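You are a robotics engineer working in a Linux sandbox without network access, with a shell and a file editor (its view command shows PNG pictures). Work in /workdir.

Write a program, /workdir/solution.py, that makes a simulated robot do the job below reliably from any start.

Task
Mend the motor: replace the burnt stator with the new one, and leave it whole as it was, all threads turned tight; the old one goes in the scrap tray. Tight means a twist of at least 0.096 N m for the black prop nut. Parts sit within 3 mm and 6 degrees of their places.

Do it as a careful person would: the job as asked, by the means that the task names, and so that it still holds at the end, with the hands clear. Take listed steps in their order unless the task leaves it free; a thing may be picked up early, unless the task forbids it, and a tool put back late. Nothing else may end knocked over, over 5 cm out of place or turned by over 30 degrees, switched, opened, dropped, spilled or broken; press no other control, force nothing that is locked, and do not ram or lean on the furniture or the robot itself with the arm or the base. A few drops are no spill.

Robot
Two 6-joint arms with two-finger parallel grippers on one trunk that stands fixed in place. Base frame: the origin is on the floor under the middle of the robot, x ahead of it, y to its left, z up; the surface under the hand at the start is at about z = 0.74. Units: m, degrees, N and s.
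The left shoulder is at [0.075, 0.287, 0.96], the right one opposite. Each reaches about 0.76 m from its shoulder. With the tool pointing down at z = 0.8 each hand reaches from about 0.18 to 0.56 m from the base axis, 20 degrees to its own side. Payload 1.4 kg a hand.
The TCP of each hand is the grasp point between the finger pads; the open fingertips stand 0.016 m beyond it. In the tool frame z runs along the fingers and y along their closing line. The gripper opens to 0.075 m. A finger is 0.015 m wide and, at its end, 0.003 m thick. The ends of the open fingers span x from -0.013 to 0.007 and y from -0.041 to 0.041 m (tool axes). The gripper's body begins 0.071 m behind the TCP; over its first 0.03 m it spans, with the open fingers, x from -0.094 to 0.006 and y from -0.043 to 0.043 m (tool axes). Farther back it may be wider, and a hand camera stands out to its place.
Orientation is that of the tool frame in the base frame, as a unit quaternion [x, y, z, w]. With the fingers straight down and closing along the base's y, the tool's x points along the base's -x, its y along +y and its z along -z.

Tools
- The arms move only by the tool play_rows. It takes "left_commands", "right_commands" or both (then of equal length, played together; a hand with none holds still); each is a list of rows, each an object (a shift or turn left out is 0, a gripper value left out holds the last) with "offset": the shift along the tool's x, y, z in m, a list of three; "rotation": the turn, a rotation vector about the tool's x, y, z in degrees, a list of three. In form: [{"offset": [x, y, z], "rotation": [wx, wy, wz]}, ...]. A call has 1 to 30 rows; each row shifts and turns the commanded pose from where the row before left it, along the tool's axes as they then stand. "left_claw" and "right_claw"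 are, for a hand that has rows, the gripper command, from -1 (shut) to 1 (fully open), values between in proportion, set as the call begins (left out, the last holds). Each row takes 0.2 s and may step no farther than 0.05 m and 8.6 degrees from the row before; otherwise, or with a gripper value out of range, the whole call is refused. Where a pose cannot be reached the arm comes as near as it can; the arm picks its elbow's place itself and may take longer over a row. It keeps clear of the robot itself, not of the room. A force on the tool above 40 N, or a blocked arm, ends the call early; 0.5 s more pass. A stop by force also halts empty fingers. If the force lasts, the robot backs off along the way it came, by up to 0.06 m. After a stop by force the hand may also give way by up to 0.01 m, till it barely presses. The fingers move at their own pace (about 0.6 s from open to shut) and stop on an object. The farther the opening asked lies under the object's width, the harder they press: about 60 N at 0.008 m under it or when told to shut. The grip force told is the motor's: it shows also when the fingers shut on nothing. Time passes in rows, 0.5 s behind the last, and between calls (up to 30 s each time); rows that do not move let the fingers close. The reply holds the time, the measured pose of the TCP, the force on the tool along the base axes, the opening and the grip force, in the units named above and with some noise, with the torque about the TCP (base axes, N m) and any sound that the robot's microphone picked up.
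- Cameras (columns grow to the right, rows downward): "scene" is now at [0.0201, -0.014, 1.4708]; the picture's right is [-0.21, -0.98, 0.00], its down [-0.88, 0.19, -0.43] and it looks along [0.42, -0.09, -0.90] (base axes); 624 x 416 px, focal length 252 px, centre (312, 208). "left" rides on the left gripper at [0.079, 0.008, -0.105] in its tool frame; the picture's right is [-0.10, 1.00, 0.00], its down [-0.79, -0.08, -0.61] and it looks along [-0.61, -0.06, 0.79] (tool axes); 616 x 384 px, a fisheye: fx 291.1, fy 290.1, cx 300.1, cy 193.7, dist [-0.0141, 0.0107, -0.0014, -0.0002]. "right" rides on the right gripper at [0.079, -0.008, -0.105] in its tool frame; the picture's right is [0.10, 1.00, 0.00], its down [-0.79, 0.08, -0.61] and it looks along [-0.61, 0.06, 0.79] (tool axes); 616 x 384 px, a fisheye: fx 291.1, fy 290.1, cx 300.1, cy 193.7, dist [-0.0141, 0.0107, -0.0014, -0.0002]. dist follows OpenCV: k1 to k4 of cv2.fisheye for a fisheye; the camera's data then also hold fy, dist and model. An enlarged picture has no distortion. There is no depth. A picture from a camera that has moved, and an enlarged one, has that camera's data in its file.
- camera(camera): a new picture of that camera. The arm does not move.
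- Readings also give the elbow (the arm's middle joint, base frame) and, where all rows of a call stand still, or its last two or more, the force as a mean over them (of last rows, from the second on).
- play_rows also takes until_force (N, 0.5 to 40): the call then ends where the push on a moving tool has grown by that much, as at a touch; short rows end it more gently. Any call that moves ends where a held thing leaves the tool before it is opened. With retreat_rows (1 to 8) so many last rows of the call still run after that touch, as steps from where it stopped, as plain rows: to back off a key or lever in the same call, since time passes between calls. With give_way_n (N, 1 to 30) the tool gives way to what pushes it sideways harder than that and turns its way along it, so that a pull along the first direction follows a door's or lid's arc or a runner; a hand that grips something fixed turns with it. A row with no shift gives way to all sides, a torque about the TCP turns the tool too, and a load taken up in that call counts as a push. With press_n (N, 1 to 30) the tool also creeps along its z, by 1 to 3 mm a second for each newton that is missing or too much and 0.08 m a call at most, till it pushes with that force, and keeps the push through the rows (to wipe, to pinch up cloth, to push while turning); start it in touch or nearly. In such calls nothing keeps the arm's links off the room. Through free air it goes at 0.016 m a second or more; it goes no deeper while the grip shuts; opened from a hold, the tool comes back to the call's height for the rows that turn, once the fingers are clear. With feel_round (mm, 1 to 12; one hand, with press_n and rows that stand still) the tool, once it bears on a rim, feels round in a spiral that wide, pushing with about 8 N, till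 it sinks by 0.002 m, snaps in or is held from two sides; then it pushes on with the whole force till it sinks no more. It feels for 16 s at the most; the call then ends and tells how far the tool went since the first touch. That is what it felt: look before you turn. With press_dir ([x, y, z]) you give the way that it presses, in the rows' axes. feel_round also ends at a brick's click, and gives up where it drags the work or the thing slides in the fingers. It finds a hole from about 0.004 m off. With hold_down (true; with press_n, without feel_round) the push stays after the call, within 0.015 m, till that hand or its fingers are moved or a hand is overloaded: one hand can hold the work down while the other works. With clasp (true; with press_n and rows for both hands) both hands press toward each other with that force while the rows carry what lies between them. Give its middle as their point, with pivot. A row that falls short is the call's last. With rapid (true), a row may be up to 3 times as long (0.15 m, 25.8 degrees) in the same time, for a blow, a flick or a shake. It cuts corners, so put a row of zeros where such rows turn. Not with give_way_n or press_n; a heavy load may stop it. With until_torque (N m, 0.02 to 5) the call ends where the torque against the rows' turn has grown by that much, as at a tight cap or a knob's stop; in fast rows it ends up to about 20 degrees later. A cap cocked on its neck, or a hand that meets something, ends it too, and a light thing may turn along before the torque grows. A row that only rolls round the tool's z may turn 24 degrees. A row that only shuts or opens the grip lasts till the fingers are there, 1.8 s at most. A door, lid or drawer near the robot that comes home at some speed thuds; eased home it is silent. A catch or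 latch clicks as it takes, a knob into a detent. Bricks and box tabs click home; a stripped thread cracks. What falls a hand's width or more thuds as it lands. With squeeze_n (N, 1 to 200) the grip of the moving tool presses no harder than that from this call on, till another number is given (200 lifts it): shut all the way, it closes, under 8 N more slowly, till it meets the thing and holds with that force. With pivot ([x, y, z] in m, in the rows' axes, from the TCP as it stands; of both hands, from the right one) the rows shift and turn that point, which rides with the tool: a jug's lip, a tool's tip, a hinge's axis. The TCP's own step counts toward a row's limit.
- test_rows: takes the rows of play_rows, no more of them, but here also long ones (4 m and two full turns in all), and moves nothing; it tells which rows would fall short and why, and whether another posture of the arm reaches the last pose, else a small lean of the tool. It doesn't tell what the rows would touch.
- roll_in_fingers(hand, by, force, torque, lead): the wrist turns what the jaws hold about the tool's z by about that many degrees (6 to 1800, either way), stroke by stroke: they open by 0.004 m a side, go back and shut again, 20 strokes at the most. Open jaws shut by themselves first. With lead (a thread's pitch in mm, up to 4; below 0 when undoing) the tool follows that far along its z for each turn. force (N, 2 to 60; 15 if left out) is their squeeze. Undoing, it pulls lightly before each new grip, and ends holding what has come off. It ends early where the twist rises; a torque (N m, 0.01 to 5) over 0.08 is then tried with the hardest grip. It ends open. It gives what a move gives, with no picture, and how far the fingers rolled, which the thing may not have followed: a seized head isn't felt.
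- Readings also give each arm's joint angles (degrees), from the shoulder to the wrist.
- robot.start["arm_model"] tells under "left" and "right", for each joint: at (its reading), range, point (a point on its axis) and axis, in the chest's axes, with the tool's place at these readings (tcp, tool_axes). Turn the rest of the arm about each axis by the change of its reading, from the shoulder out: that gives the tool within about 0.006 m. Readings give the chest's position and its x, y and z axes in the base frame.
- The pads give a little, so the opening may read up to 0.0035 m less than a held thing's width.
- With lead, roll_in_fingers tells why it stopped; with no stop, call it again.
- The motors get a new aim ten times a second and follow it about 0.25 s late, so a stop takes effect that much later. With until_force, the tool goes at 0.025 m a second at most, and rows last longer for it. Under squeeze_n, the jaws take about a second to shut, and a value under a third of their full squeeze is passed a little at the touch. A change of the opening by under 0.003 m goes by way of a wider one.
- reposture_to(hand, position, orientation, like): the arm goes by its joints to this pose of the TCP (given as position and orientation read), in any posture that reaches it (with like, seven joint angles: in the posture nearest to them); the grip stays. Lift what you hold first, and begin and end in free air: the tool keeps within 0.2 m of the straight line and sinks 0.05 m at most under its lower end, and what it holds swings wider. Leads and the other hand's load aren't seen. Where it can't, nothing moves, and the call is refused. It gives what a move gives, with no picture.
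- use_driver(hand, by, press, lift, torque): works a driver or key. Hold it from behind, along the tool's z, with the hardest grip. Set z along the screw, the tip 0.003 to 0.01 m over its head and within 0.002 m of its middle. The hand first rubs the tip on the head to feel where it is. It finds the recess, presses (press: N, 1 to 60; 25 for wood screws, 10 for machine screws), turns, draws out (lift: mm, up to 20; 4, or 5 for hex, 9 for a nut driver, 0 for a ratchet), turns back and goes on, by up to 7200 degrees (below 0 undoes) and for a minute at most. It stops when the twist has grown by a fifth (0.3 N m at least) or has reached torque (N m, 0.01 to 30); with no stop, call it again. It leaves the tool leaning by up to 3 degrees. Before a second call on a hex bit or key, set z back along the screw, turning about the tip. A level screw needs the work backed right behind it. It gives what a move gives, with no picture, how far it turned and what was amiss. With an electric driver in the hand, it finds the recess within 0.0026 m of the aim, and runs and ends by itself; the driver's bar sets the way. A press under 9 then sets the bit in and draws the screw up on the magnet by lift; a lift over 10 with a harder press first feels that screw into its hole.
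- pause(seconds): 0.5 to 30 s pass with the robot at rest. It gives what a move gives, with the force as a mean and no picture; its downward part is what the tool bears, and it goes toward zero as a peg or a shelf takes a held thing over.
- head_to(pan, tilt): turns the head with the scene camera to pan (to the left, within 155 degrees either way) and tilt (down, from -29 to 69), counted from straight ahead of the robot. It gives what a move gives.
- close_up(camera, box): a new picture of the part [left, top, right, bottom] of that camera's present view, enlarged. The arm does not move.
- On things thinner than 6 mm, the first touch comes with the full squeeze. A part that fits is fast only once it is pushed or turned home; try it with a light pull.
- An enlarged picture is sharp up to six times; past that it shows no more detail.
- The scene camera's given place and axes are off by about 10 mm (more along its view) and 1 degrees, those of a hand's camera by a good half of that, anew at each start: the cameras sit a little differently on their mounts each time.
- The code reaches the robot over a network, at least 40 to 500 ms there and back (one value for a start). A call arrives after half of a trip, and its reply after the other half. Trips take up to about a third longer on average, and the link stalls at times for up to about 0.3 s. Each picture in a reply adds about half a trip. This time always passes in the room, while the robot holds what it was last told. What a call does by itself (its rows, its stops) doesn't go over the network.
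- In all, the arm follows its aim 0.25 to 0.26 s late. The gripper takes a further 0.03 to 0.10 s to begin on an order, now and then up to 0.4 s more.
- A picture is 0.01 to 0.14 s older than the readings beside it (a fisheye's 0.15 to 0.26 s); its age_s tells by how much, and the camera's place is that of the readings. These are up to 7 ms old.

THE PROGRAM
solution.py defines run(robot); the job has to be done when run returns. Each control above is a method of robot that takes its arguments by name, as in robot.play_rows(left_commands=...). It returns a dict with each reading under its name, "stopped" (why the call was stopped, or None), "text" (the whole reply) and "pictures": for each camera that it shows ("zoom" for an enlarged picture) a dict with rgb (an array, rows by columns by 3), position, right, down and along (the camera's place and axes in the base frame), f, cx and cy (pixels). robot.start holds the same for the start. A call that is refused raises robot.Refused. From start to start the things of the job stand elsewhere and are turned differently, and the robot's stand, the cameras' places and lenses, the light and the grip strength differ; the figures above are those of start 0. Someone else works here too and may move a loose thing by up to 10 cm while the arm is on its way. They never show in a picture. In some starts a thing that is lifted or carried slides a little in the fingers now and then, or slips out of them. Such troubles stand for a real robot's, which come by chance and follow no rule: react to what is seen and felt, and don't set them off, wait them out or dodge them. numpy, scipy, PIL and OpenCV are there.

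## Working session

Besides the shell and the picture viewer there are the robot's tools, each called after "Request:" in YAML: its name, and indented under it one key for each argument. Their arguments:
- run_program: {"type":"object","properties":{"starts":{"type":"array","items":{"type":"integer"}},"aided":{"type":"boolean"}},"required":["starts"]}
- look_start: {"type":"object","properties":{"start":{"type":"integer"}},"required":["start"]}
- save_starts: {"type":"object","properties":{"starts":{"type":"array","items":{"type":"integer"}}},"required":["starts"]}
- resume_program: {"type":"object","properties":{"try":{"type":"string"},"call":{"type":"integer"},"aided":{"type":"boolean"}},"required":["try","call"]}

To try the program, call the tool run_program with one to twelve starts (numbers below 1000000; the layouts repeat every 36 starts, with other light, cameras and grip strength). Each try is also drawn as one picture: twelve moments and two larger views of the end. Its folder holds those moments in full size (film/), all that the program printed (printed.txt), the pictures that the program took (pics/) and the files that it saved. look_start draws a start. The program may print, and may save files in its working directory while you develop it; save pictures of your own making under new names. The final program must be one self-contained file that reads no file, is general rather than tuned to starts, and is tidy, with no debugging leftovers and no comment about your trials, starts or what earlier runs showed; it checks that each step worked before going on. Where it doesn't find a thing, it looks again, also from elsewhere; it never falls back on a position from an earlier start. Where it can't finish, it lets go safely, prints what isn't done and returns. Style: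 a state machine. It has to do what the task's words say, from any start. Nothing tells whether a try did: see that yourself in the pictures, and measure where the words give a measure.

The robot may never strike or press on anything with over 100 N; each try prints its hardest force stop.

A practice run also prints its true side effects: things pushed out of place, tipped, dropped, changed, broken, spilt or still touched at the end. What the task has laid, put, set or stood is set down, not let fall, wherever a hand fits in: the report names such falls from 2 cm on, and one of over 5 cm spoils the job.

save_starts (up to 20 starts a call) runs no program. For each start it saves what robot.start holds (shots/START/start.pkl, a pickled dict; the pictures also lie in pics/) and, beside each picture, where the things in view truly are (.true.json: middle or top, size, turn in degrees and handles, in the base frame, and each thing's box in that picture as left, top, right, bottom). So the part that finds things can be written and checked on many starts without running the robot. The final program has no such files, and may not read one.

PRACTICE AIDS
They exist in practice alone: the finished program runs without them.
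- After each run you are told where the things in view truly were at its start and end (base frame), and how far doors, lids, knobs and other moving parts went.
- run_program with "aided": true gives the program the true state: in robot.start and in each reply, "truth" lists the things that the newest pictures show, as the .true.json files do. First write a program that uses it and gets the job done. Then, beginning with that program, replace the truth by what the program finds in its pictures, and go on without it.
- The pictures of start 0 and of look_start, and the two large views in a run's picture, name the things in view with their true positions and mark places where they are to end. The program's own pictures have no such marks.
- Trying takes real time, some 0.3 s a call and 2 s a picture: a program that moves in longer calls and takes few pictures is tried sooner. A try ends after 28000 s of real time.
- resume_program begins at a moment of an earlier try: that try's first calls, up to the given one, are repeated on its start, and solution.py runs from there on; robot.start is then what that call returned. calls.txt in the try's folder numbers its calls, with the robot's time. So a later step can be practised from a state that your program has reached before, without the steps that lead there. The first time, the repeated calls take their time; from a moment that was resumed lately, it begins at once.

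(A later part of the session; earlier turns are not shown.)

View /tmp/m.png

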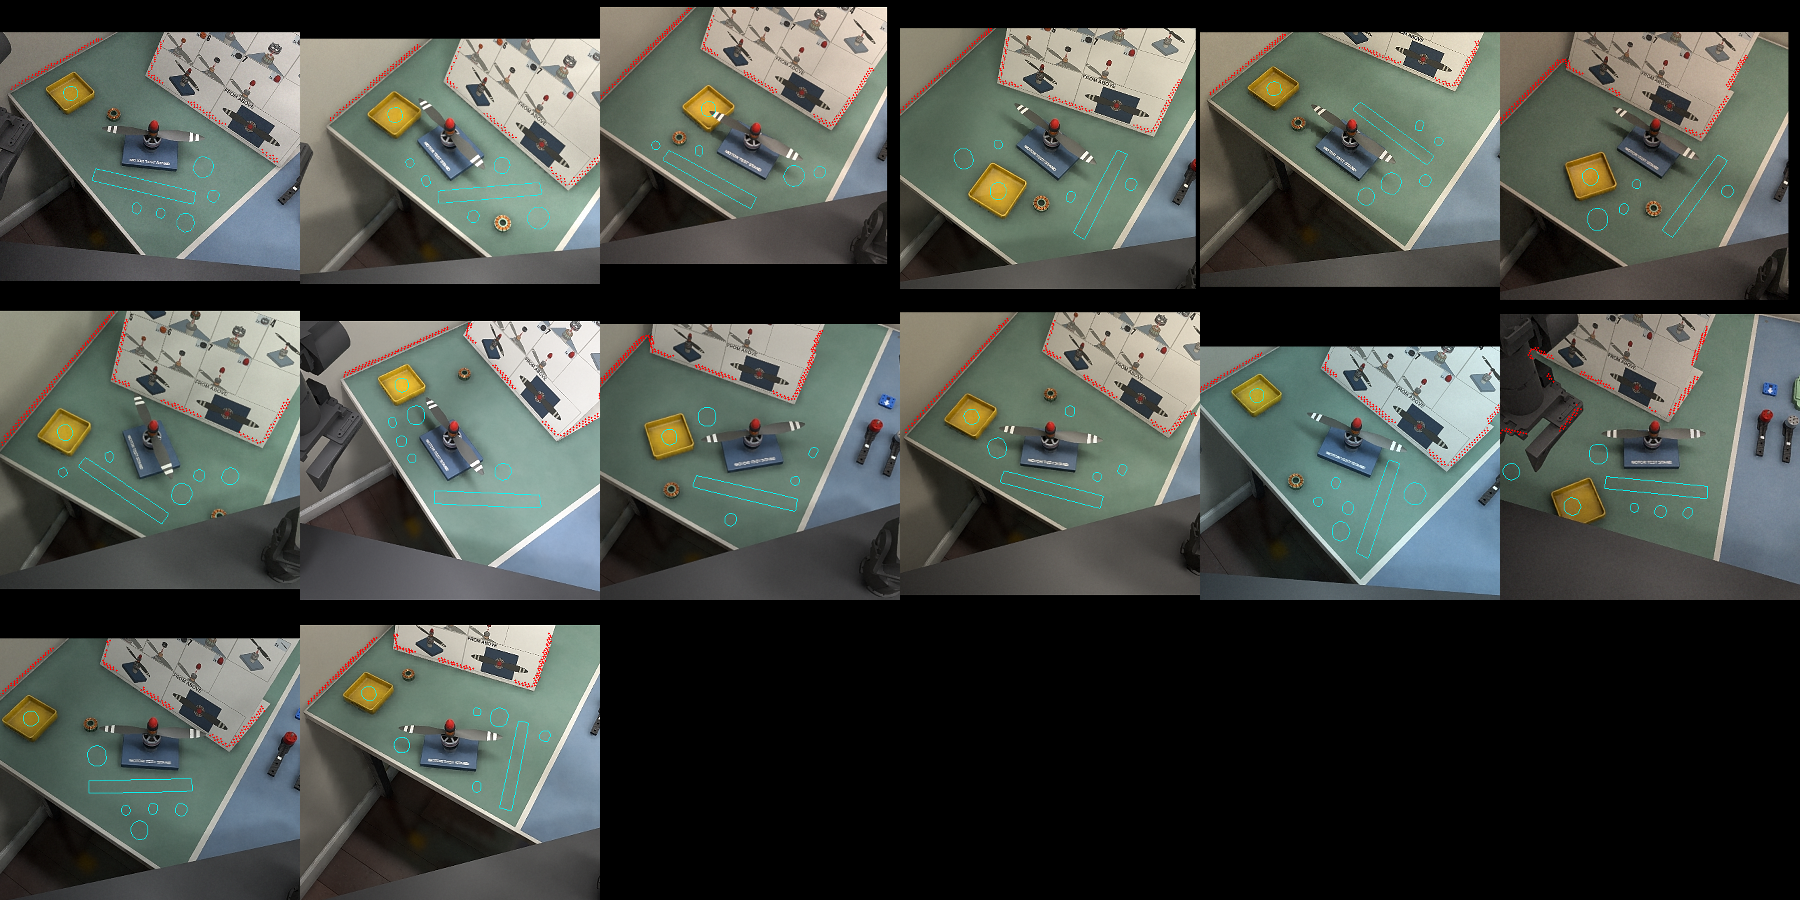

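```bash
cd /workdir/dev; ls; wc -l src/*; cat mk.sh; cat sm.sh; ls /workdir/runs 2>/dev/null | tail -20
```

```text
__pycache__
base0.py
c1.py
c2.py
c3.py
c4.py
c5.py
c6.py
cal.py
ch.py
devlog.py
ed.py
err.pkl
exp0.py
f1.py
f2.py
f3.py
h.py
j1.py
j2.py
j3.py
k1.pkl
k2.pkl
k3.pkl
k4.pkl
k5.pkl
k6.pkl
k7.pkl
k8.pkl
k9.pkl
kin.py
kin0.py
lay.py
m.py
mk.sh
mont.py
p1.py
p2.py
r1.py
s1.py
s2.py
s3.py
s4.py
sm.sh
src
src_old
src_v1
t.py
t1.py
top.py
u.py
v1.py
v2.py
v3.py
v4.py
x1.py
x2.py
  109 src/a_geom.py
  117 src/b_model.py
  319 src/c_vision.py
  285 src/d_arm.py
  238 src/e_bench.py
  488 src/f_job.py
 1556 total
cd /workdir/dev; cat src/a_geom.py devlog.py src/b_model.py src/c_vision.py src/d_arm.py src/e_bench.py src/f_job.py > ../solution.py
[ -n "$1" ] && echo "$1" >> ../solution.py
python3 -c "import ast;ast.parse(open('/workdir/solution.py').read())"
# brief summary of a run's log
for r in "$@"; do echo "== $r"; grep -E "MOVE|TROUBLE|MISS|SLID|twists|standoff|floor|seat " /workdir/runs/$r/log.txt | sed -E 's/ goal .*//; s/ cost / c/; s/ lean / L/; s/ yaws //; s/stopped in row.*passed its limit/force/; s/\(the readings.*//' | awk '/MOVE|TROUBLE/{printf "\n%s;",$0;next}{$1="";printf "%s;",$0}'; echo; done
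023_start13
023_start22
024_start5
024_start7
024_start8
024_start9
025_start5
025_start8
026_start44
026_start50
026_start58
026_start9
027_start37
027_start39
027_start46
027_start48
027_start61
027_start64
027_start69
027_start9
```

```bash
cd /workdir/dev; cat src/a_geom.py devlog.py src/b_model.py
```

```text
import contextlib
import itertools
from collections import namedtuple

import cv2
import numpy as np
from scipy.spatial.transform import Rotation

# ---------------------------------------------------------------- geometry

UP = np.array([0.0, 0.0, 1.0])
DOWN = np.diag([-1.0, 1.0, -1.0])


def rot(axis, degrees):
    c, s = np.cos(np.radians(degrees)), np.sin(np.radians(degrees))
    return np.array({"x": [[1, 0, 0], [0, c, -s], [0, s, c]],
                     "y": [[c, 0, s], [0, 1, 0], [-s, 0, c]],
                     "z": [[c, -s, 0], [s, c, 0], [0, 0, 1]]}[axis])


def turn(vector):
    return Rotation.from_rotvec(vector).as_matrix()


def turn_vector(matrix):
    return Rotation.from_matrix(matrix).as_rotvec()


def pose(position=(0, 0, 0), axes=np.eye(3)):
    out = np.eye(4)
    out[:3, :3], out[:3, 3] = axes, position
    return out


def inverse(frame):
    return np.linalg.inv(frame)


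def carried(frame, points):
    return np.asarray(points) @ frame[:3, :3].T + frame[:3, 3]


def nudged(frame, step):
    """The frame shifted by step[:3] and turned by step[3:], in its own axes."""
    return frame @ pose(step[:3], turn(step[3:]))


def raised(frame, height):
    return pose(frame[:3, 3] + height * UP, frame[:3, :3])


def turned(frame, degrees, axis="z"):
    return frame @ pose(axes=rot(axis, degrees))


def distance(first, second):
    """How far apart two frames are, seen from above."""
    return np.linalg.norm(first[:2, 3] - second[:2, 3])


def angle(first, second):
    return np.degrees(np.linalg.norm(turn_vector(first[:3, :3].T @ second[:3, :3])))


def tilt(frame):
    return np.degrees(np.arccos(np.clip(frame[2, 2], -1, 1)))


def unit(vectors):
    return vectors / (np.linalg.norm(vectors, axis=-1, keepdims=True) + 1e-12)


def wrapped(degrees, period=360.0):
    return (degrees + period / 2) % period - period / 2


def heading(frame):
    return np.degrees(np.arctan2(frame[1, 0], frame[0, 0]))


def levelled(frame):
    return pose(frame[:3, 3], rot("z", heading(frame)))


def tool_axes(yaw, lean=0.0):
    """Fingers down, the camera looking toward yaw, the tips swung that way by lean."""
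    return rot("z", yaw) @ rot("y", -lean) @ DOWN


def revolved(*profile, count=48):
    """Points of a convex round body; the profile holds (radius, height) in mm."""
    angles = np.linspace(0, 2 * np.pi, count, endpoint=False)
    return np.vstack([np.c_[r * np.cos(angles), r * np.sin(angles), np.full(count, z)]
                      for r, z in profile]) / 1000


def box(xs, ys, zs):
    """Corners of a box whose bounds are given in mm."""
    return np.array(list(itertools.product(xs, ys, zs))) / 1000


def lattice(size, is_round, spacing=0.008):
    """Points that fill a box or a cylinder which stands on the origin."""
    ticks = [np.linspace(-side / 2, side / 2, int(side / spacing) + 2) for side in size]
    points = np.array(list(itertools.product(*ticks))) + size[2] / 2 * UP
    if is_round:
        points[:, :2] /= np.maximum(np.linalg.norm(points[:, :2], axis=1, keepdims=True) / (size[0] / 2), 1)
    return points

import pickle, os, time
np.set_printoptions(precision=4,suppress=True,linewidth=200)
_N=[0,0]
_LOG=open('log.txt','w',buffering=1)
def log(*a): print('[%d]'%_N[0],*a,file=_LOG)
_STD=('t:','left_','right_','chest','head pan',"right joints allow","left joints allow")
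def log_call(arm,control,arguments,reply):
    extra=[l for l in reply['text'].split('\n') if not l.startswith(_STD)]
    a={k:(round(v,3) if isinstance(v,float) else v) for k,v in arguments.items() if 'commands' not in k and k!='hand'}
    n=len(arguments.get(arm.side+'_commands',[]))
    print(' .%d'%_N[0],arm.side[0],n,a or '','t',reply['t'],'p',((arm.tool@PAD)[:3,3]*1000).round(1),'lag',((arm.read-arm.aim)[:3,3]*1000).round(1),np.degrees(turn_vector(arm.read[:3,:3]@arm.aim[:3,:3].T)).round(1),'F',arm.reading('mean force'),'Tz',arm.reading('wrist_torque')[2],'w',round(arm.width*1000,1),arm.reading('gripper_force'),' | '.join(extra),file=_LOG)
_SPY=[]
class Spy:
    def __init__(s,robot): s._r=robot; s.start=robot.start; s.Refused=robot.Refused; s.truth={}; _SPY.append(s); s.note(robot.start)
    def note(s,r):
        for t in r.get('truth') or []:
            if 'centre' in t and 'arm' not in t['name'] and t['centre'][1]>-.45:
                o=s.truth.get(t['name']); s.truth[t['name']]=t
                if o is None or any(o[k]!=t[k] for k in('centre','yaw','tilt')): log('      TRUTH',t['name'],t['centre'][:2],t['foot_top_z'],'yaw',t['yaw'],'tilt',t['tilt'])
    def __getattr__(s,n):
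        def f(**k):
            r=getattr(s._r,n)(**k); _N[0]+=1; s.note(r)
            return r
        return f
def dump(tag,x):
    os.makedirs('dbg',exist_ok=True); pickle.dump(x,open('dbg/%03d_%s.pkl'%(_N[0],tag),'wb'))
def show(view,tag):
    im=view.rgb.astype('u1')
    if hasattr(view,'last'):
        uv,e,met=view.last[:3]
        for q,m in zip(uv,met): cv2.circle(im,tuple(np.round(np.clip(q,-999,1999)*16).astype(int)),12,(0,255,0) if m else (255,0,255),-1,cv2.LINE_AA,4)
    os.makedirs('dbg',exist_ok=True)
    cv2.imwrite('dbg/%03d_%s.jpg'%(_N[0],tag.replace(' ','_')),im[...,::-1])
def dev_truth():
    s=_SPY[0]
    if s.truth: s.camera(camera='scene')
DEV_TROUBLES=1
RESUME=None
import io
class _P(pickle.Pickler):
    def persistent_id(s,o):
        if isinstance(o,Spy): return 'robot'
        if isinstance(o,type) and globals().get(o.__name__) is o and o.__name__ in('Job','Arm','Bench','Thing','View','Piece','Move','Place'): return o.__name__
def dev_keep(job,state):
    job.dev_state=state.__name__; job.arms[0].readings.pop('pictures',None); os.makedirs('st',exist_ok=True)
    with open('st/%04d.pkl'%_N[0],'wb') as f: _P(f).dump(job)
def dev_load(f,robot):
    class U(pickle.Unpickler):
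        def persistent_load(s,n): return robot if n=='robot' else globals()[n]
    return U(open(f,'rb')).load()
def dev_resume(robot):
    job=dev_load('/workdir/runs/%s/st/%04d.pkl'%RESUME,robot); _N[0]=RESUME[1]; job.run()
def dev_case(view,name,guesses,reach,slack,frame):
    with open('cases.pkl','ab') as f: pickle.dump((_N[0],name,view.camera,view.green,cv2.imencode('.png',view.hidden)[1],guesses,reach,slack,frame),f)


# ---------------------------------------------------------------- what the robot and the things look like

TABLE = 0.74
TRUNK_FRONT = 0.145
OPENING, PLAY = 0.075, 0.016
PAD = pose((0, 0, 0.01))

# The outline of one finger in tool axes, y counted from its pad: up the pad's edge, down the back.
FINGER = np.array([(-38.8, 0, -32), (-16.9, 0, 1.9), (-4.5, 0, 15.5), (5.6, 0, 15.4),
                   (6.7, 2.5, 16), (6.7, 7.5, -12.2), (7, 18.9, -40)]) / 1000
FINGER_ROOT = box((-60, 7), (0, 32), (-71,))
PALM = box((-94, 12), (-75, 75), (-68, -100))
WRIST = box((-94, 60), (-60, 60), (-100, -290))

# The room that the hand takes up: each finger from its tip to its root, the gripper's body, the camera.
FINGER_ROOM = [box((-17, 7), (0, 6), (2, 16)), box((-39, 7), (0, 16), (-32, 2)), box((-60, 7), (0, 32), (-71, -32))]
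BODY_ROOM = [box((-94, 8), (-45, 45), (-71, -200)), box((0, 94), (-24, 24), (-92, -125))]

# A convex piece of a thing. Its outline shows in the named colour; a solid one hides those after it.
Piece = namedtuple("Piece", "colour body solid", defaults=[True])


def both_fingers(points, opening):
    return [(points + (0, opening / 2, 0)) * (1, sign, 1) for sign in (1, -1)]


def rim(radius, height):
    return Piece("any", revolved((radius, height)), False)


def around(count, body):
    return [body @ rot("z", 360 * k / count) for k in range(count)]


def placed(frame, pieces):
    return [piece._replace(body=carried(frame, piece.body)) for piece in pieces]


def unmarked(pieces):
    """The same pieces, there only to hide what lies behind them."""
    return [piece._replace(colour=None) for piece in pieces]


def rounded(corner, half_length, half_width):
    return np.vstack([corner + spot for spot in box((-half_length, half_length), (-half_width, half_width), (0,))])


BLADE = np.array([point for r, half, high, low in (
    (11, 6.8, 8.7, 3.3), (25, 9.3, 8.9, 3.3), (40, 11.5, 8.9, 3.3), (55, 12.9, 8.2, 3.5), (85, 11, 7.2, 4.4),
    (100, 8, 6.6, 4.8), (115, 2.4, 6, 5.1)) for point in ((r, half, high), (r, -half, low))]) / 1000
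SPINNER = [Piece("any", revolved((9.05, 0.4), (9.05, 9.3), (7.15, 15), (2.25, 20)))]
NUT = [rim(3.15, 12), Piece("any", revolved((11.5, 12))), Piece("any", revolved((11.7, 3.25), (11.7, 11)))]
COLLAR = [rim(3.2, 9), Piece("any", revolved((9, 0), (9.4, 0.3), (9.4, 8.5), (8.9, 9)))]
PROPELLER = [rim(3.15, 10), Piece("any", revolved((11, 10))), Piece(None, box((-13, 13), (-6, 6), (3, 8))),
             *(Piece("any", blade) for blade in around(2, BLADE)), Piece("any", revolved((11, 0.6), (11, 9.5)))]
BELL = [rim(3.2, 22), rim(7, 22), Piece(None, revolved((7.3, 14), (7.3, 22))),
        *(Piece("any", spoke) for spoke in around(6, box((6, 20.5), (-2, 2), (15.2, 17.7)))),
        rim(18.1, 13.9), Piece("any", revolved((21, 0.3), (21, 13.3)), False),
        Piece(None, revolved((21, 8.3), (21, 13.3))), Piece("red", revolved((21, 5), (21, 8))),
        Piece(None, revolved((21, 0), (21, 5)))]
TOOTH = box((17.4,), (-3.8, 3.8), (0.6, 12.4))
WINDINGS = np.vstack(around(12, np.vstack([box((15.6,), (-3, 3), (14.6,)), TOOTH[1::2]])))
COPPER = revolved((13, 14.6))
STATOR = [rim(7.3, 14.5), Piece("any", revolved((9.9, 14.5))), Piece("any", WINDINGS),
          *(Piece("any", tooth, False) for tooth in around(12, TOOTH))]
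TRAY = [Piece("yellow", rounded(revolved((5, 0), (8, 21), (7.5, 24), count=16), 40, 40))]
BASE = [Piece(None, revolved((20, 39), (20, 46))), Piece(None, revolved((15, 16), (15, 40))),
        Piece("blue", rounded(revolved((2, 14), (1.85, 14.8), (1.4, 15.4), (0.8, 15.85), (0, 16), count=8), 63, 48))]
POST_TOP, SHAFT_TOP = 0.0675, 0.116
TRAY_FLOOR, TRAY_MOUTH = 0.004, box((-43, 43), (-43, 43), (24,))
THREAD_PITCH, THREAD_LENGTH = 0.001, 0.006
STROKE = 120


def bare_shaft(start):
    """What stands of the shaft and of the stator's post above a height."""
    shaft = Piece("any", revolved((3, np.clip(1000 * start, 67.5, 114)), (3, 114), (1.8, 116)))
    post = Piece("any", revolved((7, min(1000 * start, 64.5)), (7, 64.5), (5.7, 67.5)))
    return [piece for piece, top in ((shaft, SHAFT_TOP), (post, POST_TOP)) if start < top]


class Thing:
    """A thing of the job. Lengths are given in mm; its frame lies in the middle of its underside.

    period: the turn after which it looks the same, 0 if it is round. seat: its height on the stand.
    width and foot: how wide it is where the fingers take it, and how far up that begins.
    gates: its heights at which its bore meets the end of the shaft or of the post.
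    known: whether it still stands at its frame. doubts: how often in a row a hand has looked for it in vain.
    """

    def __init__(self, name, pieces, colour, size, period=0, seat=0, width=0, foot=0, gates=(116,)):
        self.name, self.pieces, self.colour, self.period = name, pieces, colour, period
        self.size, self.gates = np.array(size) / 1000, np.array(gates) / 1000
        self.seat, self.width, self.foot = seat / 1000, (width or size[1]) / 1000, foot / 1000
        self.is_round = period < 90
        self.points = lattice(self.size, self.is_round)
        self.frame = pose((TABLE + self.seat) * UP)
        self.known, self.doubts = False, 0

    @property
    def bodies(self):
        return [piece.body for piece in self.pieces]

    def middle(self, frame):
        return carried(frame, self.size[2] / 2 * UP)

    def holds(self, lean):
        """Poses in the thing's frame at which the tool, leaning so far, can grip it."""
        height = self.foot + 0.0015 - (carried(inverse(PAD), FINGER) @ tool_axes(0, lean)[2]).min()
        step = self.period if self.period in (30, 180) else 15
        return [pose(height * UP, tool_axes(yaw, lean)) @ inverse(PAD) for yaw in range(0, 360, step)]

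    def turns(self, frame, step=7.5):
        """The frame, turned through all the looks that the thing has."""
        return [turned(frame, wrapped(yaw, self.period or 360)) for yaw in np.arange(0, self.period or 1, step)]
```

```bash
cd /workdir/dev; cat src/c_vision.py
```

```text
# ---------------------------------------------------------------- pictures

# How far a guessed pose may be off, along its x, y and z in m and about them in radians,
# and by how many pixels shade and blur may swell the outline.
FREE = (0.015, 0.015, 0.012, 0.04, 0.04, 0.1, 0.01)
STANDING = (0.004, 0.004, 0.0004, 0.01, 0.01, 0.08, 1.5)
SLID = (0.003, 0.003, 0.003, 0.15, 0.15, 0.15, 0.7)
ON_SHAFT = (0.0004, 0.0004, 0.005, 0.005, 0.005, 0.1, 1.0)
MOUNTED = (0.01, 0.01, 0.01, 0.007, 0.007, 0.007, 0.01)
# A patch of pixels wider than the strokes of the lettering on the stand.
LETTERS = cv2.getStructuringElement(cv2.MORPH_ELLIPSE, (15, 15))


def ramp(values, low, high):
    return np.clip((values - low) / (high - low), 0, 1)


def sample(image, pixels):
    """Values of an image at pixel positions of any shape."""
    flat = np.asarray(pixels, np.float32).reshape(-1, 2)
    padded = np.resize(flat, (len(flat) // 1024 + 1, 1024, 2))
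    values = cv2.remap(image, padded, None, cv2.INTER_LINEAR, borderMode=cv2.BORDER_REPLICATE)
    return values.reshape(-1, *image.shape[2:])[:len(flat)].reshape(*pixels.shape[:-1], *image.shape[2:])


def camera_pose(picture):
    return pose(picture["position"], turn(turn_vector(np.c_[picture["right"], picture["down"], picture["along"]])))


def mat_colour(rgb):
    r, g, b = np.moveaxis(rgb + 4, 2, 0)
    mat = (r * b < 0.79 * g * g) & (r * b > 0.45 * g * g) & (r < g) & (b < 1.1 * g) & (g > 45) & (g < 250)
    return np.median(rgb[mat if mat.mean() > 0.01 else g > 0] + 1, axis=0)


class View:
    """An undistorted picture, with its colours taken relative to the green mat's."""

    def __init__(self, picture, green=None):
        self.rgb = cv2.GaussianBlur(np.asarray(picture["rgb"], np.float32), (0, 0), 0.7)
        self.size = np.array(self.rgb.shape[1::-1])
        self.f = picture["f"]
        self.centre = np.array([picture["cx"], picture["cy"]]) - 0.5
        self.camera = camera_pose(picture)
        self.green = mat_colour(self.rgb[::4, ::4]) if green is None else green
        self.colours = self.rgb / self.green
        self.maps = {}
        self.hidden = self.cover([])
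        self.picture = picture  #DEV

    def map(self, name):
        """An image that is high where the picture has the named colour."""
        if name not in self.maps:
            r, g, b = np.moveaxis(self.colours, 2, 0)
            light = (r + g + b) / 3
            self.maps[name] = {
                "mat": lambda: ramp(np.hypot(r + b - 2 * g, 0.8 * (r - b)) / (light + 0.05), 0.30, 0.12),
                "grey": lambda: (1 - self.map("mat")) / 2,
                "pale": lambda: r > 0.95 * b,
                "black": lambda: 0.75 - light,
                "blue": lambda: cv2.morphologyEx(2 * np.maximum(b - np.maximum(g, 0.9 * r), 0), cv2.MORPH_CLOSE, LETTERS),
                "red": lambda: np.maximum(r - 1.4 * g - 2 * np.maximum(g - b, 0), 0) / (0.5 * r + 0.3),
                "orange": lambda: np.maximum(np.minimum(r - 1.5 * g, 2.5 * (g - b)), 0),
                "yellow": lambda: np.maximum(g - 1.3 * b - np.maximum(r - 1.9 * g, 0), 0),
                "dark": lambda: -np.minimum(light, 1.2),
                "any": lambda: np.log(self.colours + 0.1) @ (1.2 * np.eye(3) - 0.2),
            }[name]().astype(np.float32)
        return self.maps[name]

    def slopes(self, name, scale):
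        """How a colour's map changes to the right and downward, over about scale pixels."""
        if (name, scale) not in self.maps:
            smooth = cv2.GaussianBlur(self.map(name), (0, 0), 0.8 * scale)
            self.maps[name, scale] = [2.5 * scale * np.gradient(smooth, axis=axis) for axis in (1, 0)]
        return self.maps[name, scale]

    def pixels(self, points):
        """Where points given in the camera's axes show."""
        return points[..., :2] / np.maximum(points[..., 2:], 1e-3) * self.f + self.centre

    def rays(self, pixels):
        flat = (np.asarray(pixels, float) - self.centre) / self.f
        return np.concatenate([flat, np.ones_like(flat[..., :1])], axis=-1)

    def shows(self, pixels, margin=2):
        return np.all((pixels >= margin) & (pixels <= self.size - 1 - margin), axis=-1)

    def cover(self, bodies, grow=0, mask=None):
        """Mask of what convex bodies, given in the camera's axes, cover."""
        mask = np.zeros(self.rgb.shape[:2], np.uint8) if mask is None else mask
        for body in bodies:
            hull = cv2.convexHull(np.clip(self.pixels(body), -9999, 9999).round().astype(np.int32))
            cv2.fillConvexPoly(mask, hull, 1)
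            if grow:
                cv2.polylines(mask, [hull], True, 1, 2 * grow)
        return mask

    def hide(self, frame, bodies, grow=4):
        """Leave out of account what lies behind bodies given in a frame."""
        self.cover([carried(inverse(self.camera) @ frame, body) for body in bodies], grow, self.hidden)

    def peep(self, frame, opening):
        """Leave out of account all that doesn't show through an opening given in a frame."""
        self.hidden |= 1 - self.cover([carried(inverse(self.camera) @ frame, opening)])


def outline(view, frame, body, spacing=4.0):
    """Points of a convex body that lie on its outline, with their pixels and outward normals."""
    seen = carried(frame, body)
    pixels = view.pixels(seen)
    first = cv2.convexHull(pixels.astype(np.float32), returnPoints=False)[:, 0]
    second = np.roll(first, -1)
    sides = pixels[second] - pixels[first]
    ends = np.r_[0, np.cumsum(np.linalg.norm(sides, axis=1))]
    marks = np.linspace(0, ends[-1], int(np.clip(ends[-1] / spacing, 24, 240)), endpoint=False)
    side = np.searchsorted(ends, marks, side="right") - 1
    share = (marks - ends[side]) / np.diff(ends)[side]
    a, b = first[side], second[side]
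    share = share * seen[a, 2] / (share * seen[a, 2] + (1 - share) * seen[b, 2])
    points = body[a] + share[:, None] * (body[b] - body[a])
    return points, view.pixels(carried(frame, points)), unit(sides[side, ::-1] * [1, -1])


def contours(view, frame, pieces):
    """What shows of each piece's outline: its colour, points, pixels and normals."""
    hidden = view.hidden.copy()
    for colour, body, solid in pieces:
        if colour:
            points, pixels, normals = outline(view, frame, body)
            keep = sample(hidden, pixels) == 0
            yield colour, points[keep], pixels[keep], normals[keep]
        if solid:
            view.cover([carried(frame, body)], 2, hidden)


def nearest_edges(view, colour, pixels, normals, reach):
    """How far out along each normal the named colour ends, and how clearly it does."""
    steps = np.arange(-reach - 1, reach + 1.01, 0.5)
    line = pixels[:, None] + steps[None, :, None] * normals[:, None]
    across = (normals[:, ::-1] * [1, -1])[:, None]
    values = sum(sample(view.map(colour), line + k * across) for k in (-1, 0, 1)) / 3
    fall = values[:, :-4] - values[:, 4:]
    if fall.ndim == 3:
        fall = np.linalg.norm(fall, axis=2)
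    steps = steps[2:-2]
    peaks = (fall[:, 1:-1] >= fall[:, :-2]) & (fall[:, 1:-1] > fall[:, 2:])
    merit = peaks * np.sqrt(np.maximum(fall[:, 1:-1], 0)) * np.exp(-0.5 * (steps[1:-1] / reach) ** 2)
    best, rows = merit.argmax(axis=1) + 1, np.arange(len(pixels))
    before, at, after = fall[rows, best - 1], fall[rows, best], fall[rows, best + 1]
    shift = np.clip(0.25 * (after - before) / np.maximum(2 * at - before - after, 1e-6), -0.25, 0.25)
    return steps[best] + shift, at * (merit.max(axis=1) > 0)


def fit(view, frame, drawing, slack, reaches, shift=(0, 0)):
    """Move a frame, given in the camera's axes, till its contours lie on the picture's edges.

    drawing(frame) yields the contours; slack is how far the frame may be off, and shift is a first
    move in pixels. Returns the frame and the share of the contours' points that met an edge.
    """
    spread = np.diag(np.square(slack))
    ray = view.rays(view.pixels(frame[:3, 3]) + shift)
    across = np.c_[np.eye(2), -ray[:2]]
    rows = np.c_[across @ frame[:3, :3], np.zeros((2, 4))]
    total = -spread @ rows.T @ np.linalg.solve(rows @ spread @ rows.T, across @ frame[:3, 3])
    frame, prior = nudged(frame, total[:6]), np.linalg.inv(spread)
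    for reach in reaches:
        found = []
        for colour, points, pixels, normals in drawing(frame):
            keep = view.shows(pixels)
            if keep.any():
                points, pixels, normals = points[keep], pixels[keep], normals[keep]
                gaps, strength = nearest_edges(view, colour, pixels, normals, reach)
                found.append((points, pixels + gaps[:, None] * normals, normals, ramp(strength, 0.03, 0.13)))
        if not found:
            return frame, 0.0
        points, edges, normals, trust = (np.concatenate(column) for column in zip(*found))
        for scale in np.maximum(np.array([1.0, 0.5, 0.3, 0.2]) * reach, 0.6):
            seen = carried(frame, points)
            gaps = ((edges - view.pixels(seen)) * normals).sum(axis=1) - total[6]
            slope = np.c_[normals, -(normals * seen[:, :2]).sum(axis=1) / seen[:, 2]]
            slope = slope * view.f / seen[:, 2:] @ frame[:3, :3]
            rows = np.c_[slope, np.cross(points, slope), np.ones(len(points))]
            weighted = rows.T * (trust / (1 + (gaps / scale) ** 2) ** 2) / 4
            step = np.linalg.solve(weighted @ rows + prior, weighted @ gaps - prior @ total)
            frame, total = nudged(frame, step[:6]), total + step
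    met = (np.abs(gaps) < np.maximum(0.0004 * view.f / seen[:, 2], 1.5)) & (trust > 0.3)
    view.last = (view.pixels(carried(frame, points)), edges, met)  #DEV
    return frame, met.sum() / max(len(met), 24)


def best_shifts(view, drawn, reach, count=3):
    """The shifts in pixels, within reach, that best lay drawn contours on edges, each with its merit."""
    step = max(1, round(reach / 18))
    grid = np.arange(-reach, reach + 1, step, dtype=np.float32)
    shifts = np.stack(np.meshgrid(grid, grid), axis=-1).reshape(-1, 1, 2)
    merit = np.zeros(len(shifts), np.float32)
    for colour, _, pixels, normals in drawn:
        if len(pixels):
            spots, normals = shifts + pixels[::2].astype(np.float32), normals[::2].astype(np.float32)
            dx, dy = (np.atleast_3d(sample(image, spots)) for image in view.slopes(colour, step))
            fall = -dx * normals[:, :1] - dy * normals[:, 1:]
            fall = np.linalg.norm(fall, axis=2) if fall.shape[2] > 1 else fall[..., 0]
            askew = np.linalg.norm(dx * normals[:, 1:] - dy * normals[:, :1], axis=2)
            merit += (np.tanh(np.maximum(fall - 1.5 * askew, 0) / 0.1) * view.shows(spots)).sum(axis=1)
    peaks = np.flatnonzero(merit == cv2.dilate(merit.reshape(len(grid), -1), np.ones((5, 5))).ravel())
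    return [(merit[k], shifts[k, 0]) for k in peaks[np.argsort(-merit[peaks])[:count]]]


def locate(view, pieces, guesses, reach, slack):
    """The pose, within reach of one of the guesses, at which pieces best fit a view, and how well."""
    def drawing(frame):
        return contours(view, frame, pieces)

    starts = []
    for guess in guesses:
        frame = inverse(view.camera) @ guess
        pixels = max(reach * view.f / max(frame[2, 3], 0.05), 2)
        starts += [(merit, shift, frame) for merit, shift in best_shifts(view, drawing(frame), pixels)]
    starts.sort(key=lambda start: -start[0])
    frame, share = max((fit(view, frame, drawing, slack, (10, 5, 3, 2), shift) for _, shift, frame in starts[:3]),
                       key=lambda result: result[1])
    fit(view, frame, drawing, [1e-6] * 6 + [slack[6]], (2,))  #DEV
    return view.camera @ frame, share


def locate_stand(view, above, guess, reach):
    """The stand's pose and how well it fits: found by its plate, then refined with the pieces above it."""
    best = (guess, 0)
    for height, yaw in itertools.product((0, 0.012, -0.012), (0, 4, -4)):
        plate, _ = locate(view, unmarked(above) + BASE, [raised(turned(guess, yaw), height)], reach, FREE)
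        for near in (0.001, 0.01):
            best = max(best, locate(view, above + BASE, [plate], near, FREE), key=lambda result: result[1])
            if best[1] > 0.86:
                return best
    return best


def coloured(view, thing, frame, colour, level=0.15):
    """The share of a thing's picture that has a colour."""
    inside = view.cover([carried(inverse(view.camera) @ frame, body) for body in thing.bodies]) > view.hidden
    return (view.map(colour)[inside] > level).sum() / max(inside.sum(), 1)


CELL = 0.0025
FIELD = np.stack(np.meshgrid(np.arange(0.1, 0.85, CELL), np.arange(-0.55, 0.55, CELL), [TABLE], indexing="ij"), -1)[:, :, 0]


def cell_of(points):
    """The column and the row of the table's cell under each point."""
    return ((points[..., :2] - FIELD[0, 0, :2]) / CELL)[..., ::-1]


def from_above(view, image, height=0.0):
    """An image of a view laid out over the table's cells; 0 where the view doesn't show them."""
    pixels = view.pixels(carried(inverse(view.camera), FIELD + height * UP))
    return sample(np.float32(image) * (view.hidden == 0), pixels) * view.shows(pixels)


def footprint(thing, yaw, margin=0.0):
    """A filter over the cells that a thing covers, with a margin round it."""
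    half = thing.size[:2] / 2 + margin
    ticks = np.arange(-int(np.hypot(*half) / CELL), int(np.hypot(*half) / CELL) + 1) * CELL
    spots = np.abs(np.stack(np.meshgrid(ticks, ticks, indexing="ij"), -1) @ rot("z", yaw)[:2, :2]) / half
    return np.float32((np.linalg.norm(spots, axis=2) if thing.is_round else spots.max(axis=2)) <= 1)


def disc(radius):
    return cv2.getStructuringElement(cv2.MORPH_ELLIPSE, (2 * round(radius / CELL) + 1,) * 2)


def likely_places(view, thing, count=3):
    """Poses at which a patch of a thing's colour and shape lies on the mat, the likeliest first."""
    height = min(thing.size[2], 0.012)
    patch = from_above(view, ramp(view.map(thing.colour), 0.05, 0.25), height)
    other = from_above(view, 1 - view.map("mat"), height)
    mat = 0.5 + from_above(view, view.map("mat") - 0.5, height)
    yaws = [0] if thing.is_round else np.arange(0, thing.period, 5)
    scores = []
    for yaw in yaws:
        inside, near, far = (footprint(thing, yaw, margin) for margin in (0, 0.007, 0.02))
        ring = (cv2.filter2D(mat, -1, far) - cv2.filter2D(mat, -1, near)) / (far.sum() - near.sum())
        tinted, filled = (np.abs(cv2.filter2D(image, -1, inside)) / inside.sum() for image in (patch, other))
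        scores.append(np.sqrt(tinted * filled) * ramp(ring, 0.15, 0.9))
    score, best = np.max(scores, axis=0), np.argmax(scores, axis=0)
    for _ in range(count):
        cell = np.unravel_index(score.argmax(), score.shape)
        if score[cell] < 0.2:
            return
        log("likely", thing.name, FIELD[cell][:2], yaws[best[cell]], round(float(score[cell]), 2))  #DEV
        yield pose(FIELD[cell], rot("z", yaws[best[cell]]))
        score[np.linalg.norm(FIELD - FIELD[cell], axis=2) < max(thing.size[0] / 2, 0.03)] = 0


def recognise(view, thing, guesses, reach, slack, least=0.62):
    """The pose of a thing near one of the guesses and how well it fits, or (None, 0) if it isn't there."""
    frame, share = locate(view, thing.pieces, guesses, reach, slack)
    log("recognise", thing.name, "q%.2f c%.2f" % (share, coloured(view, thing, frame, thing.colour)), (frame[:3, 3] * 1000).round(1), "d", ((frame - guesses[0])[:3, 3] * 1000).round(1), "yaw %.1f tilt %.1f" % (heading(frame), tilt(frame))); show(view, thing.name); dev_case(view, thing.name, guesses, reach, slack, frame)  #DEV
    return (frame, share) if share > least and coloured(view, thing, frame, thing.colour) > 0.08 else (None, 0)


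def mistaken(view, thing, frame):
    """Whether the stator at a frame is the other one: the new one has bright copper windings."""
    red, _, blue = np.median(sample(view.colours, view.pixels(carried(inverse(view.camera) @ frame, COPPER))), axis=0)
    return thing.pieces is STATOR and (red - blue > 0.35) != (thing.colour == "orange")


def find(view, thing, guesses, reach, least):
    """The pose of a thing that stands upright near one of the guesses, at that guess's height, or None."""
    matches = [(*recognise(view, thing, thing.turns(guess) if thing.is_round else [guess], reach, FREE, least), guess)
               for guess in guesses]
    matches = [match for match in matches if match[1] and not mistaken(view, thing, match[0])]
    if not matches:
        return None
    frame, _, guess = max(matches, key=lambda match: match[1])
    eye = view.camera[:3, 3]
    ray = frame[:3, 3] - eye
    return pose(eye + ray * (guess[2, 3] - eye[2]) / ray[2], rot("z", heading(frame)))
```

```bash
cd /workdir/dev; cat src/d_arm.py
```

```text
# ---------------------------------------------------------------- the arms

class Trouble(Exception):
    """A step did not work."""


JOINT_RANGE = np.array([(-148, 173), (-88, 118), (2, 175), (-88, 88), (2, 178), (-118, 118)])
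REST_PLACES = {"left": (0.20, 0.24, 1.02), "right": (0.22, -0.40, 1.02)}
TRAVEL_HEIGHT = TABLE + 0.155
STILL = {"offset": [0, 0, 0]}
FULL_SQUEEZE = 200


def spun(tool, degrees):
    """A tool pose turned about the upright through its pads."""
    pads = (tool @ PAD)[:3, 3]
    return pose(pads, rot("z", degrees)) @ pose(-pads) @ tool


def between(start, end, step, degrees):
    """Tool poses from start to end, a row apart, that keep the pads on a straight line."""
    first, last = (np.r_[(tool @ PAD)[:3, 3], Rotation.from_matrix(tool[:3, :3] @ DOWN).as_euler("ZYX")]
                   for tool in (start, end))
    way = last - first
    count = int(max(np.linalg.norm(way[:3]) / step, np.degrees(np.abs(way[3:]).sum()) / degrees)) + 1
    return [pose(at[:3], Rotation.from_euler("ZYX", at[3:]).as_matrix() @ DOWN) @ inverse(PAD)
            for at in np.linspace(first, last, count + 1)[1:]]


class Arm:
    """One arm with its gripper and camera.

    read and aim are the tool's pose as the motors tell it and as it is commanded; tool is its true
    pose, as far as the camera has shown it. hold is the tool's pose in the frame of the held thing.
    """

    def __init__(self, robot, readings, side):
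        self.robot, self.readings, self.side = robot, readings, side
        self.sign = 1 if side == "right" else -1
        self.shoulder = pose((0.06, -0.3 * self.sign, 0.96))
        self.lens = robot.start["pictures"][side]
        self.mount = inverse(camera_pose(self.lens)) @ self.read
        self.shift, self.twist = np.zeros(3), np.eye(3)
        self.aim = self.read
        self.held = self.hold = self.green = None
        self.calibrated = self.resting = self.shut = self.snapped = False

    def reading(self, name):
        return self.readings[f"{self.side}_{name}"]

    @property
    def read(self):
        return pose(self.reading("position"), Rotation.from_quat(self.reading("orientation")).as_matrix())

    @property
    def tool(self):
        return pose(self.read[:3, 3] + self.shift, self.twist @ self.read[:3, :3])

    @property
    def camera(self):
        return self.tool @ inverse(self.mount)

    @property
    def load(self):
        """The frame of the held thing."""
        return self.tool @ inverse(self.hold)

    @property
    def tips(self):
        """The height of the fingertips."""
        return carried(self.tool, np.vstack(both_fingers(FINGER, self.width)))[:, 2].min()

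    @property
    def width(self):
        return self.reading("gripper_width")

    @property
    def push(self):
        return self.reading("mean force")[2]

    @property
    def torque(self):
        return self.reading("wrist_torque")[2]

    def as_read(self, tool):
        return pose(tool[:3, 3] - self.shift, self.twist.T @ tool[:3, :3])

    def learn(self, tool):
        """Take note of where the tool truly is now."""
        self.shift, self.twist = tool[:3, 3] - self.read[:3, 3], tool[:3, :3] @ self.read[:3, :3].T

    # ---- reach

    def posture(self, aim):
        """The wrist's roll at a pose, the degrees left to the nearest joint limit, and the length to spare."""
        wrist = carried(aim, (-0.044, 0, -0.1663)) - self.shoulder[:3, 3]
        swing = np.degrees(np.arctan2(wrist[1], wrist[0]))
        local = rot("z", -swing) @ aim[:3, :3] @ DOWN
        pitch = np.arctan2(local[0, 2], local[2, 2])
        sway, roll = -np.arcsin(local[1, 2]), np.arctan2(local[1, 0], local[1, 1])
        out, up = np.hypot(*wrist[:2]) + 0.074 * np.sin(pitch) - 0.02, wrist[2] + 0.074 * np.cos(pitch)
        upper, fore, span = 0.264, 0.25224, np.hypot(out, up)
        bend = np.arccos(np.clip((span ** 2 - upper ** 2 - fore ** 2) / (2 * upper * fore), -1, 1))
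        lift = np.arctan2(out, up) - np.arctan2(fore * np.sin(bend), upper + fore * np.cos(bend))
        lift, elbow, pitch, sway, roll = np.degrees([lift, bend + 0.2402, pitch, sway, roll])
        angles = np.array([self.sign * swing, lift, elbow, pitch - lift - elbow + 180, 90 - self.sign * sway, roll])
        return roll, np.minimum(angles - JOINT_RANGE[:, 0], JOINT_RANGE[:, 1] - angles).min(), upper + fore - span

    def strain(self, tool):
        """How awkward a pose is for the arm: 0 at ease, about 1 near its limits, infinite beyond them."""
        roll, margin, spare = self.posture(self.as_read(tool))
        if margin < 3 or spare < 0.004 or abs(roll) > 108:
            return np.inf
        return max(1 - margin / 15, 0) ** 2 + max(1 - spare / 0.035, 0) ** 2 + 0.3 * (roll / 100) ** 2

    def within_reach(self, aim):
        """The aim, drawn toward the shoulder where that brings it within reach."""
        inward = unit((self.shoulder - aim)[:3, 3] * (1, 1, 0))
        for way in np.arange(0, 0.06, 0.002):
            nearer = pose(way * inward) @ aim
            _, margin, spare = self.posture(nearer)
            if margin > 1 and spare > 0.002:
                return nearer
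        return aim

    # ---- moves

    def play(self, rows, opening=None, **options):
        """Play rows and check how they went."""
        options[f"{self.side}_commands"] = rows
        if opening is not None:
            options[f"{self.side}_claw"] = float(np.clip(2 * opening / OPENING - 1, -1, 1))
            self.shut = opening == 0
        reply = self.robot.play_rows(**options)
        self.readings.update({f"{self.side}_mean force": reply[f"{self.side}_contact_force"], **reply})
        self.resting = False
        self.snapped |= "snap" in reply["text"]
        log_call(self, "play", options, reply)  #DEV
        stopped = reply["stopped"] or ("the pose is out of reach" if "out of reach" in reply["text"] else "")
        if stopped:
            self.stay()
        if self.held and self.width < 0.7 * self.held.width:
            lost, self.held = self.held, None
            lost.frame = levelled(self.load)
            raise Trouble(f"the {lost.name} is no longer in the fingers")
        if stopped:
            raise Trouble(f"the {self.side} arm stopped: {stopped}")

    def stay(self):
        """Command the very pose that the tool has, since a stop leaves the commanded one in doubt."""
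        self.aim = self.read
        try:
            self.readings.update(self.robot.reposture_to(hand=self.side, position=self.reading("position"),
                                                         orientation=self.reading("orientation"),
                                                         like=self.reading("joint angles")))
        except self.robot.Refused as refusal:
            print(f"the {self.side} arm goes on from where it stopped: {refusal}")

    def drive(self, aims=(), step=0.03, rest=3, wait=0, **options):
        """Wait for some rows, move the commanded pose through aims, and rest for some rows."""
        rows = [STILL] * wait
        for aim in aims:
            *passed, last = between(self.aim, aim, step, 20 if options.get("rapid") else 8.2)
            for waypoint in [*map(self.within_reach, passed), last]:
                change = inverse(self.aim) @ waypoint
                offset, spin = change[:3, 3].round(4), np.degrees(turn_vector(change[:3, :3])).round(1)
                self.aim = nudged(self.aim, np.r_[offset, np.radians(spin)])
                rows.append({"offset": offset.tolist(), "rotation": spin.tolist()})
        rows += [STILL] * rest
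        for first in range(0, len(rows), 30):
            self.play(rows[first:first + 30], **options)

    def rise(self, height, **options):
        self.drive([self.within_reach(raised(self.aim, height))], **options)

    def way_up(self, aim):
        """Aims that lead from a pose up to the height at which the hand clears the work."""
        climb = max(TRAVEL_HEIGHT - self.shift[2] - (aim @ PAD)[2, 3], 0)
        top = raised(aim, climb)
        if climb > 0.04:
            top[0, 3] = max(top[0, 3], TRUNK_FRONT + 0.09)
        return [self.within_reach(stage) for stage in (aim, raised(aim, min(climb, 0.04)), top)]

    def travel(self, tool, **options):
        self.drive(self.way_up(self.aim)[1:] + self.way_up(self.as_read(tool))[::-1], **options)

    def withdraw(self):
        """Bring the hand back beside the trunk, clear of the work and of the head's view."""
        if not self.resting:
            self.drive(self.way_up(self.aim)[1:] + [pose(REST_PLACES[self.side], tool_axes(-20))])
            self.resting = True

    def settle(self, tool, aside=0.001, height=0.001):
        """Bring the tool to a pose near by, adding to the command what the joints' friction holds back."""
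        aim = self.as_read(tool)
        if distance(aim, self.read) < 0.003 and abs((aim - self.read)[2, 3]) < 0.007:
            aim = pose((self.aim - self.read)[:3, 3]) @ aim
        for count in range(7):
            error = ((tool - self.tool) @ PAD)[:3, 3]
            level = abs(error[2]) < height
            if level and np.hypot(*error[:2]) < aside and (count or angle(tool, self.tool) < 1.5):
                return
            if count:
                aim = pose(error * (0.6, 0.6, 0 if level else 0.9)) @ aim
            self.drive([aim], step=0.008, rest=2)
            if np.linalg.norm((self.aim - self.read)[:3, 3]) > 0.01:
                self.drive([self.read])
                raise Trouble(f"something is in the way of the {self.side} hand")

    def probe(self, way, force, step=0.0015, lead=0.0, over=None, free=None):
        """Creep up by way, or down if it is negative; True if that force held the hand back and it eased off.

        The first lead of the way is gone in one move. With over, the tool is kept above that pose.
        free is the push that is read without any touch.
        """
        sign, start = np.sign(way), self.read[2, 3]
        free = self.push if free is None else free
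        stride = max(lead, step)
        while sign * (self.read[2, 3] - start) < abs(way):
            height = self.read[2, 3]
            aside = np.zeros(2) if over is None else 0.4 * ((over - self.tool) @ PAD)[:2, 3]
            self.drive([pose((*aside, sign * stride)) @ self.aim], step=0.004, rest=2)
            lag = (self.read - self.aim)[2, 3]
            stuck = sign * (self.read[2, 3] - height) < stride - 0.3 * step
            if sign * (free - self.push) > (force if stuck else force + 3) or abs(lag) > 0.015:
                self.drive([raised(self.aim, lag)], rest=2)
                return True
            stride = step
        return False

    def shut_on(self, thing, squeeze=FULL_SQUEEZE):
        self.drive(rest=2, opening=0, squeeze_n=squeeze)
        if abs(self.width - thing.width) > 0.0018:
            raise Trouble(f"the fingers shut to {self.width * 1000:.1f} mm, which is not the {thing.name}'s width")

    def take(self, thing):
        """Note that the shut fingers now carry the thing."""
        self.held, self.hold, thing.known = thing, inverse(thing.frame) @ self.tool, False

    def let_go(self):
        if self.held:
            self.held.frame, self.held.known = levelled(self.load), True
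            self.held = None
        self.drive(rest=1, opening=self.width + PLAY)

    # ---- the hand's camera

    def look(self, point, radius, with_load=False):
        """An enlarged view of what lies within radius of a point, with the hand and its load hidden."""
        ray = carried(inverse(self.camera), point)
        half = int(np.clip(self.lens["f"] * np.arctan2(radius, np.linalg.norm(ray)), 90, 190))
        middle = unit(ray[:2]) * np.arctan2(np.hypot(*ray[:2]), ray[2]) * self.lens["f"]
        size = np.array(self.lens["rgb"].shape[1::-1])
        middle = np.clip(middle + (self.lens["cx"], self.lens["cy"]), half, size - half).round()
        part = [int(edge) for edge in np.r_[middle - half, middle + half]]
        view = View(self.robot.close_up(camera=self.side, box=part)["pictures"]["zoom"], self.green)
        view.camera = self.camera
        halves = (np.vstack([FINGER[1:6], FINGER[5] * (1, 0, 1)]), np.vstack([FINGER[[0, 1, 5, 6]], FINGER_ROOT]))
        view.hide(self.tool, [PALM, *(body for half in halves for body in both_fingers(half, self.width))])
        if self.held and not with_load:
            view.hide(self.load, self.held.bodies, 6)
        return view

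    def find_fingers(self):
        """Learn how the camera sits on the hand from how the open fingers show in it; True if they did."""
        view = self.look(carried(self.tool, (0, 0, -0.003)), 0.062)

        def drawing(frame):
            for sign, corners in zip((1, -1), both_fingers(FINGER, self.width)):
                sides = np.tile(np.diff(corners, axis=0), (12, 1))
                points = np.tile(corners[:-1], (12, 1)) + np.repeat(np.linspace(0.1, 0.9, 12), 6)[:, None] * sides
                pixels = view.pixels(carried(frame, points))
                along = unit(view.pixels(carried(frame, points + 0.01 * sign * sides)) - pixels)
                yield "dark", points, pixels, along[:, ::-1] * (1, -1)

        guesses = [pose((0, 0, depth)) @ self.mount for depth in np.linspace(-0.016, 0.016, 7)]
        frame, share = max((fit(view, guess, drawing, MOUNTED, (10, 5, 3, 2), shift)
                            for guess in guesses for _, shift in best_shifts(view, drawing(guess), 40, 1)),
                           key=lambda result: result[1])
        log("fingers", self.side, round(share, 2), (frame - self.mount)[:3, 3] * 1000); fit(view, frame, drawing, [1e-6] * 7, (2,)); show(view, "fingers")  #DEV
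        if share > 0.8:
            self.mount = frame
        return share > 0.8
```

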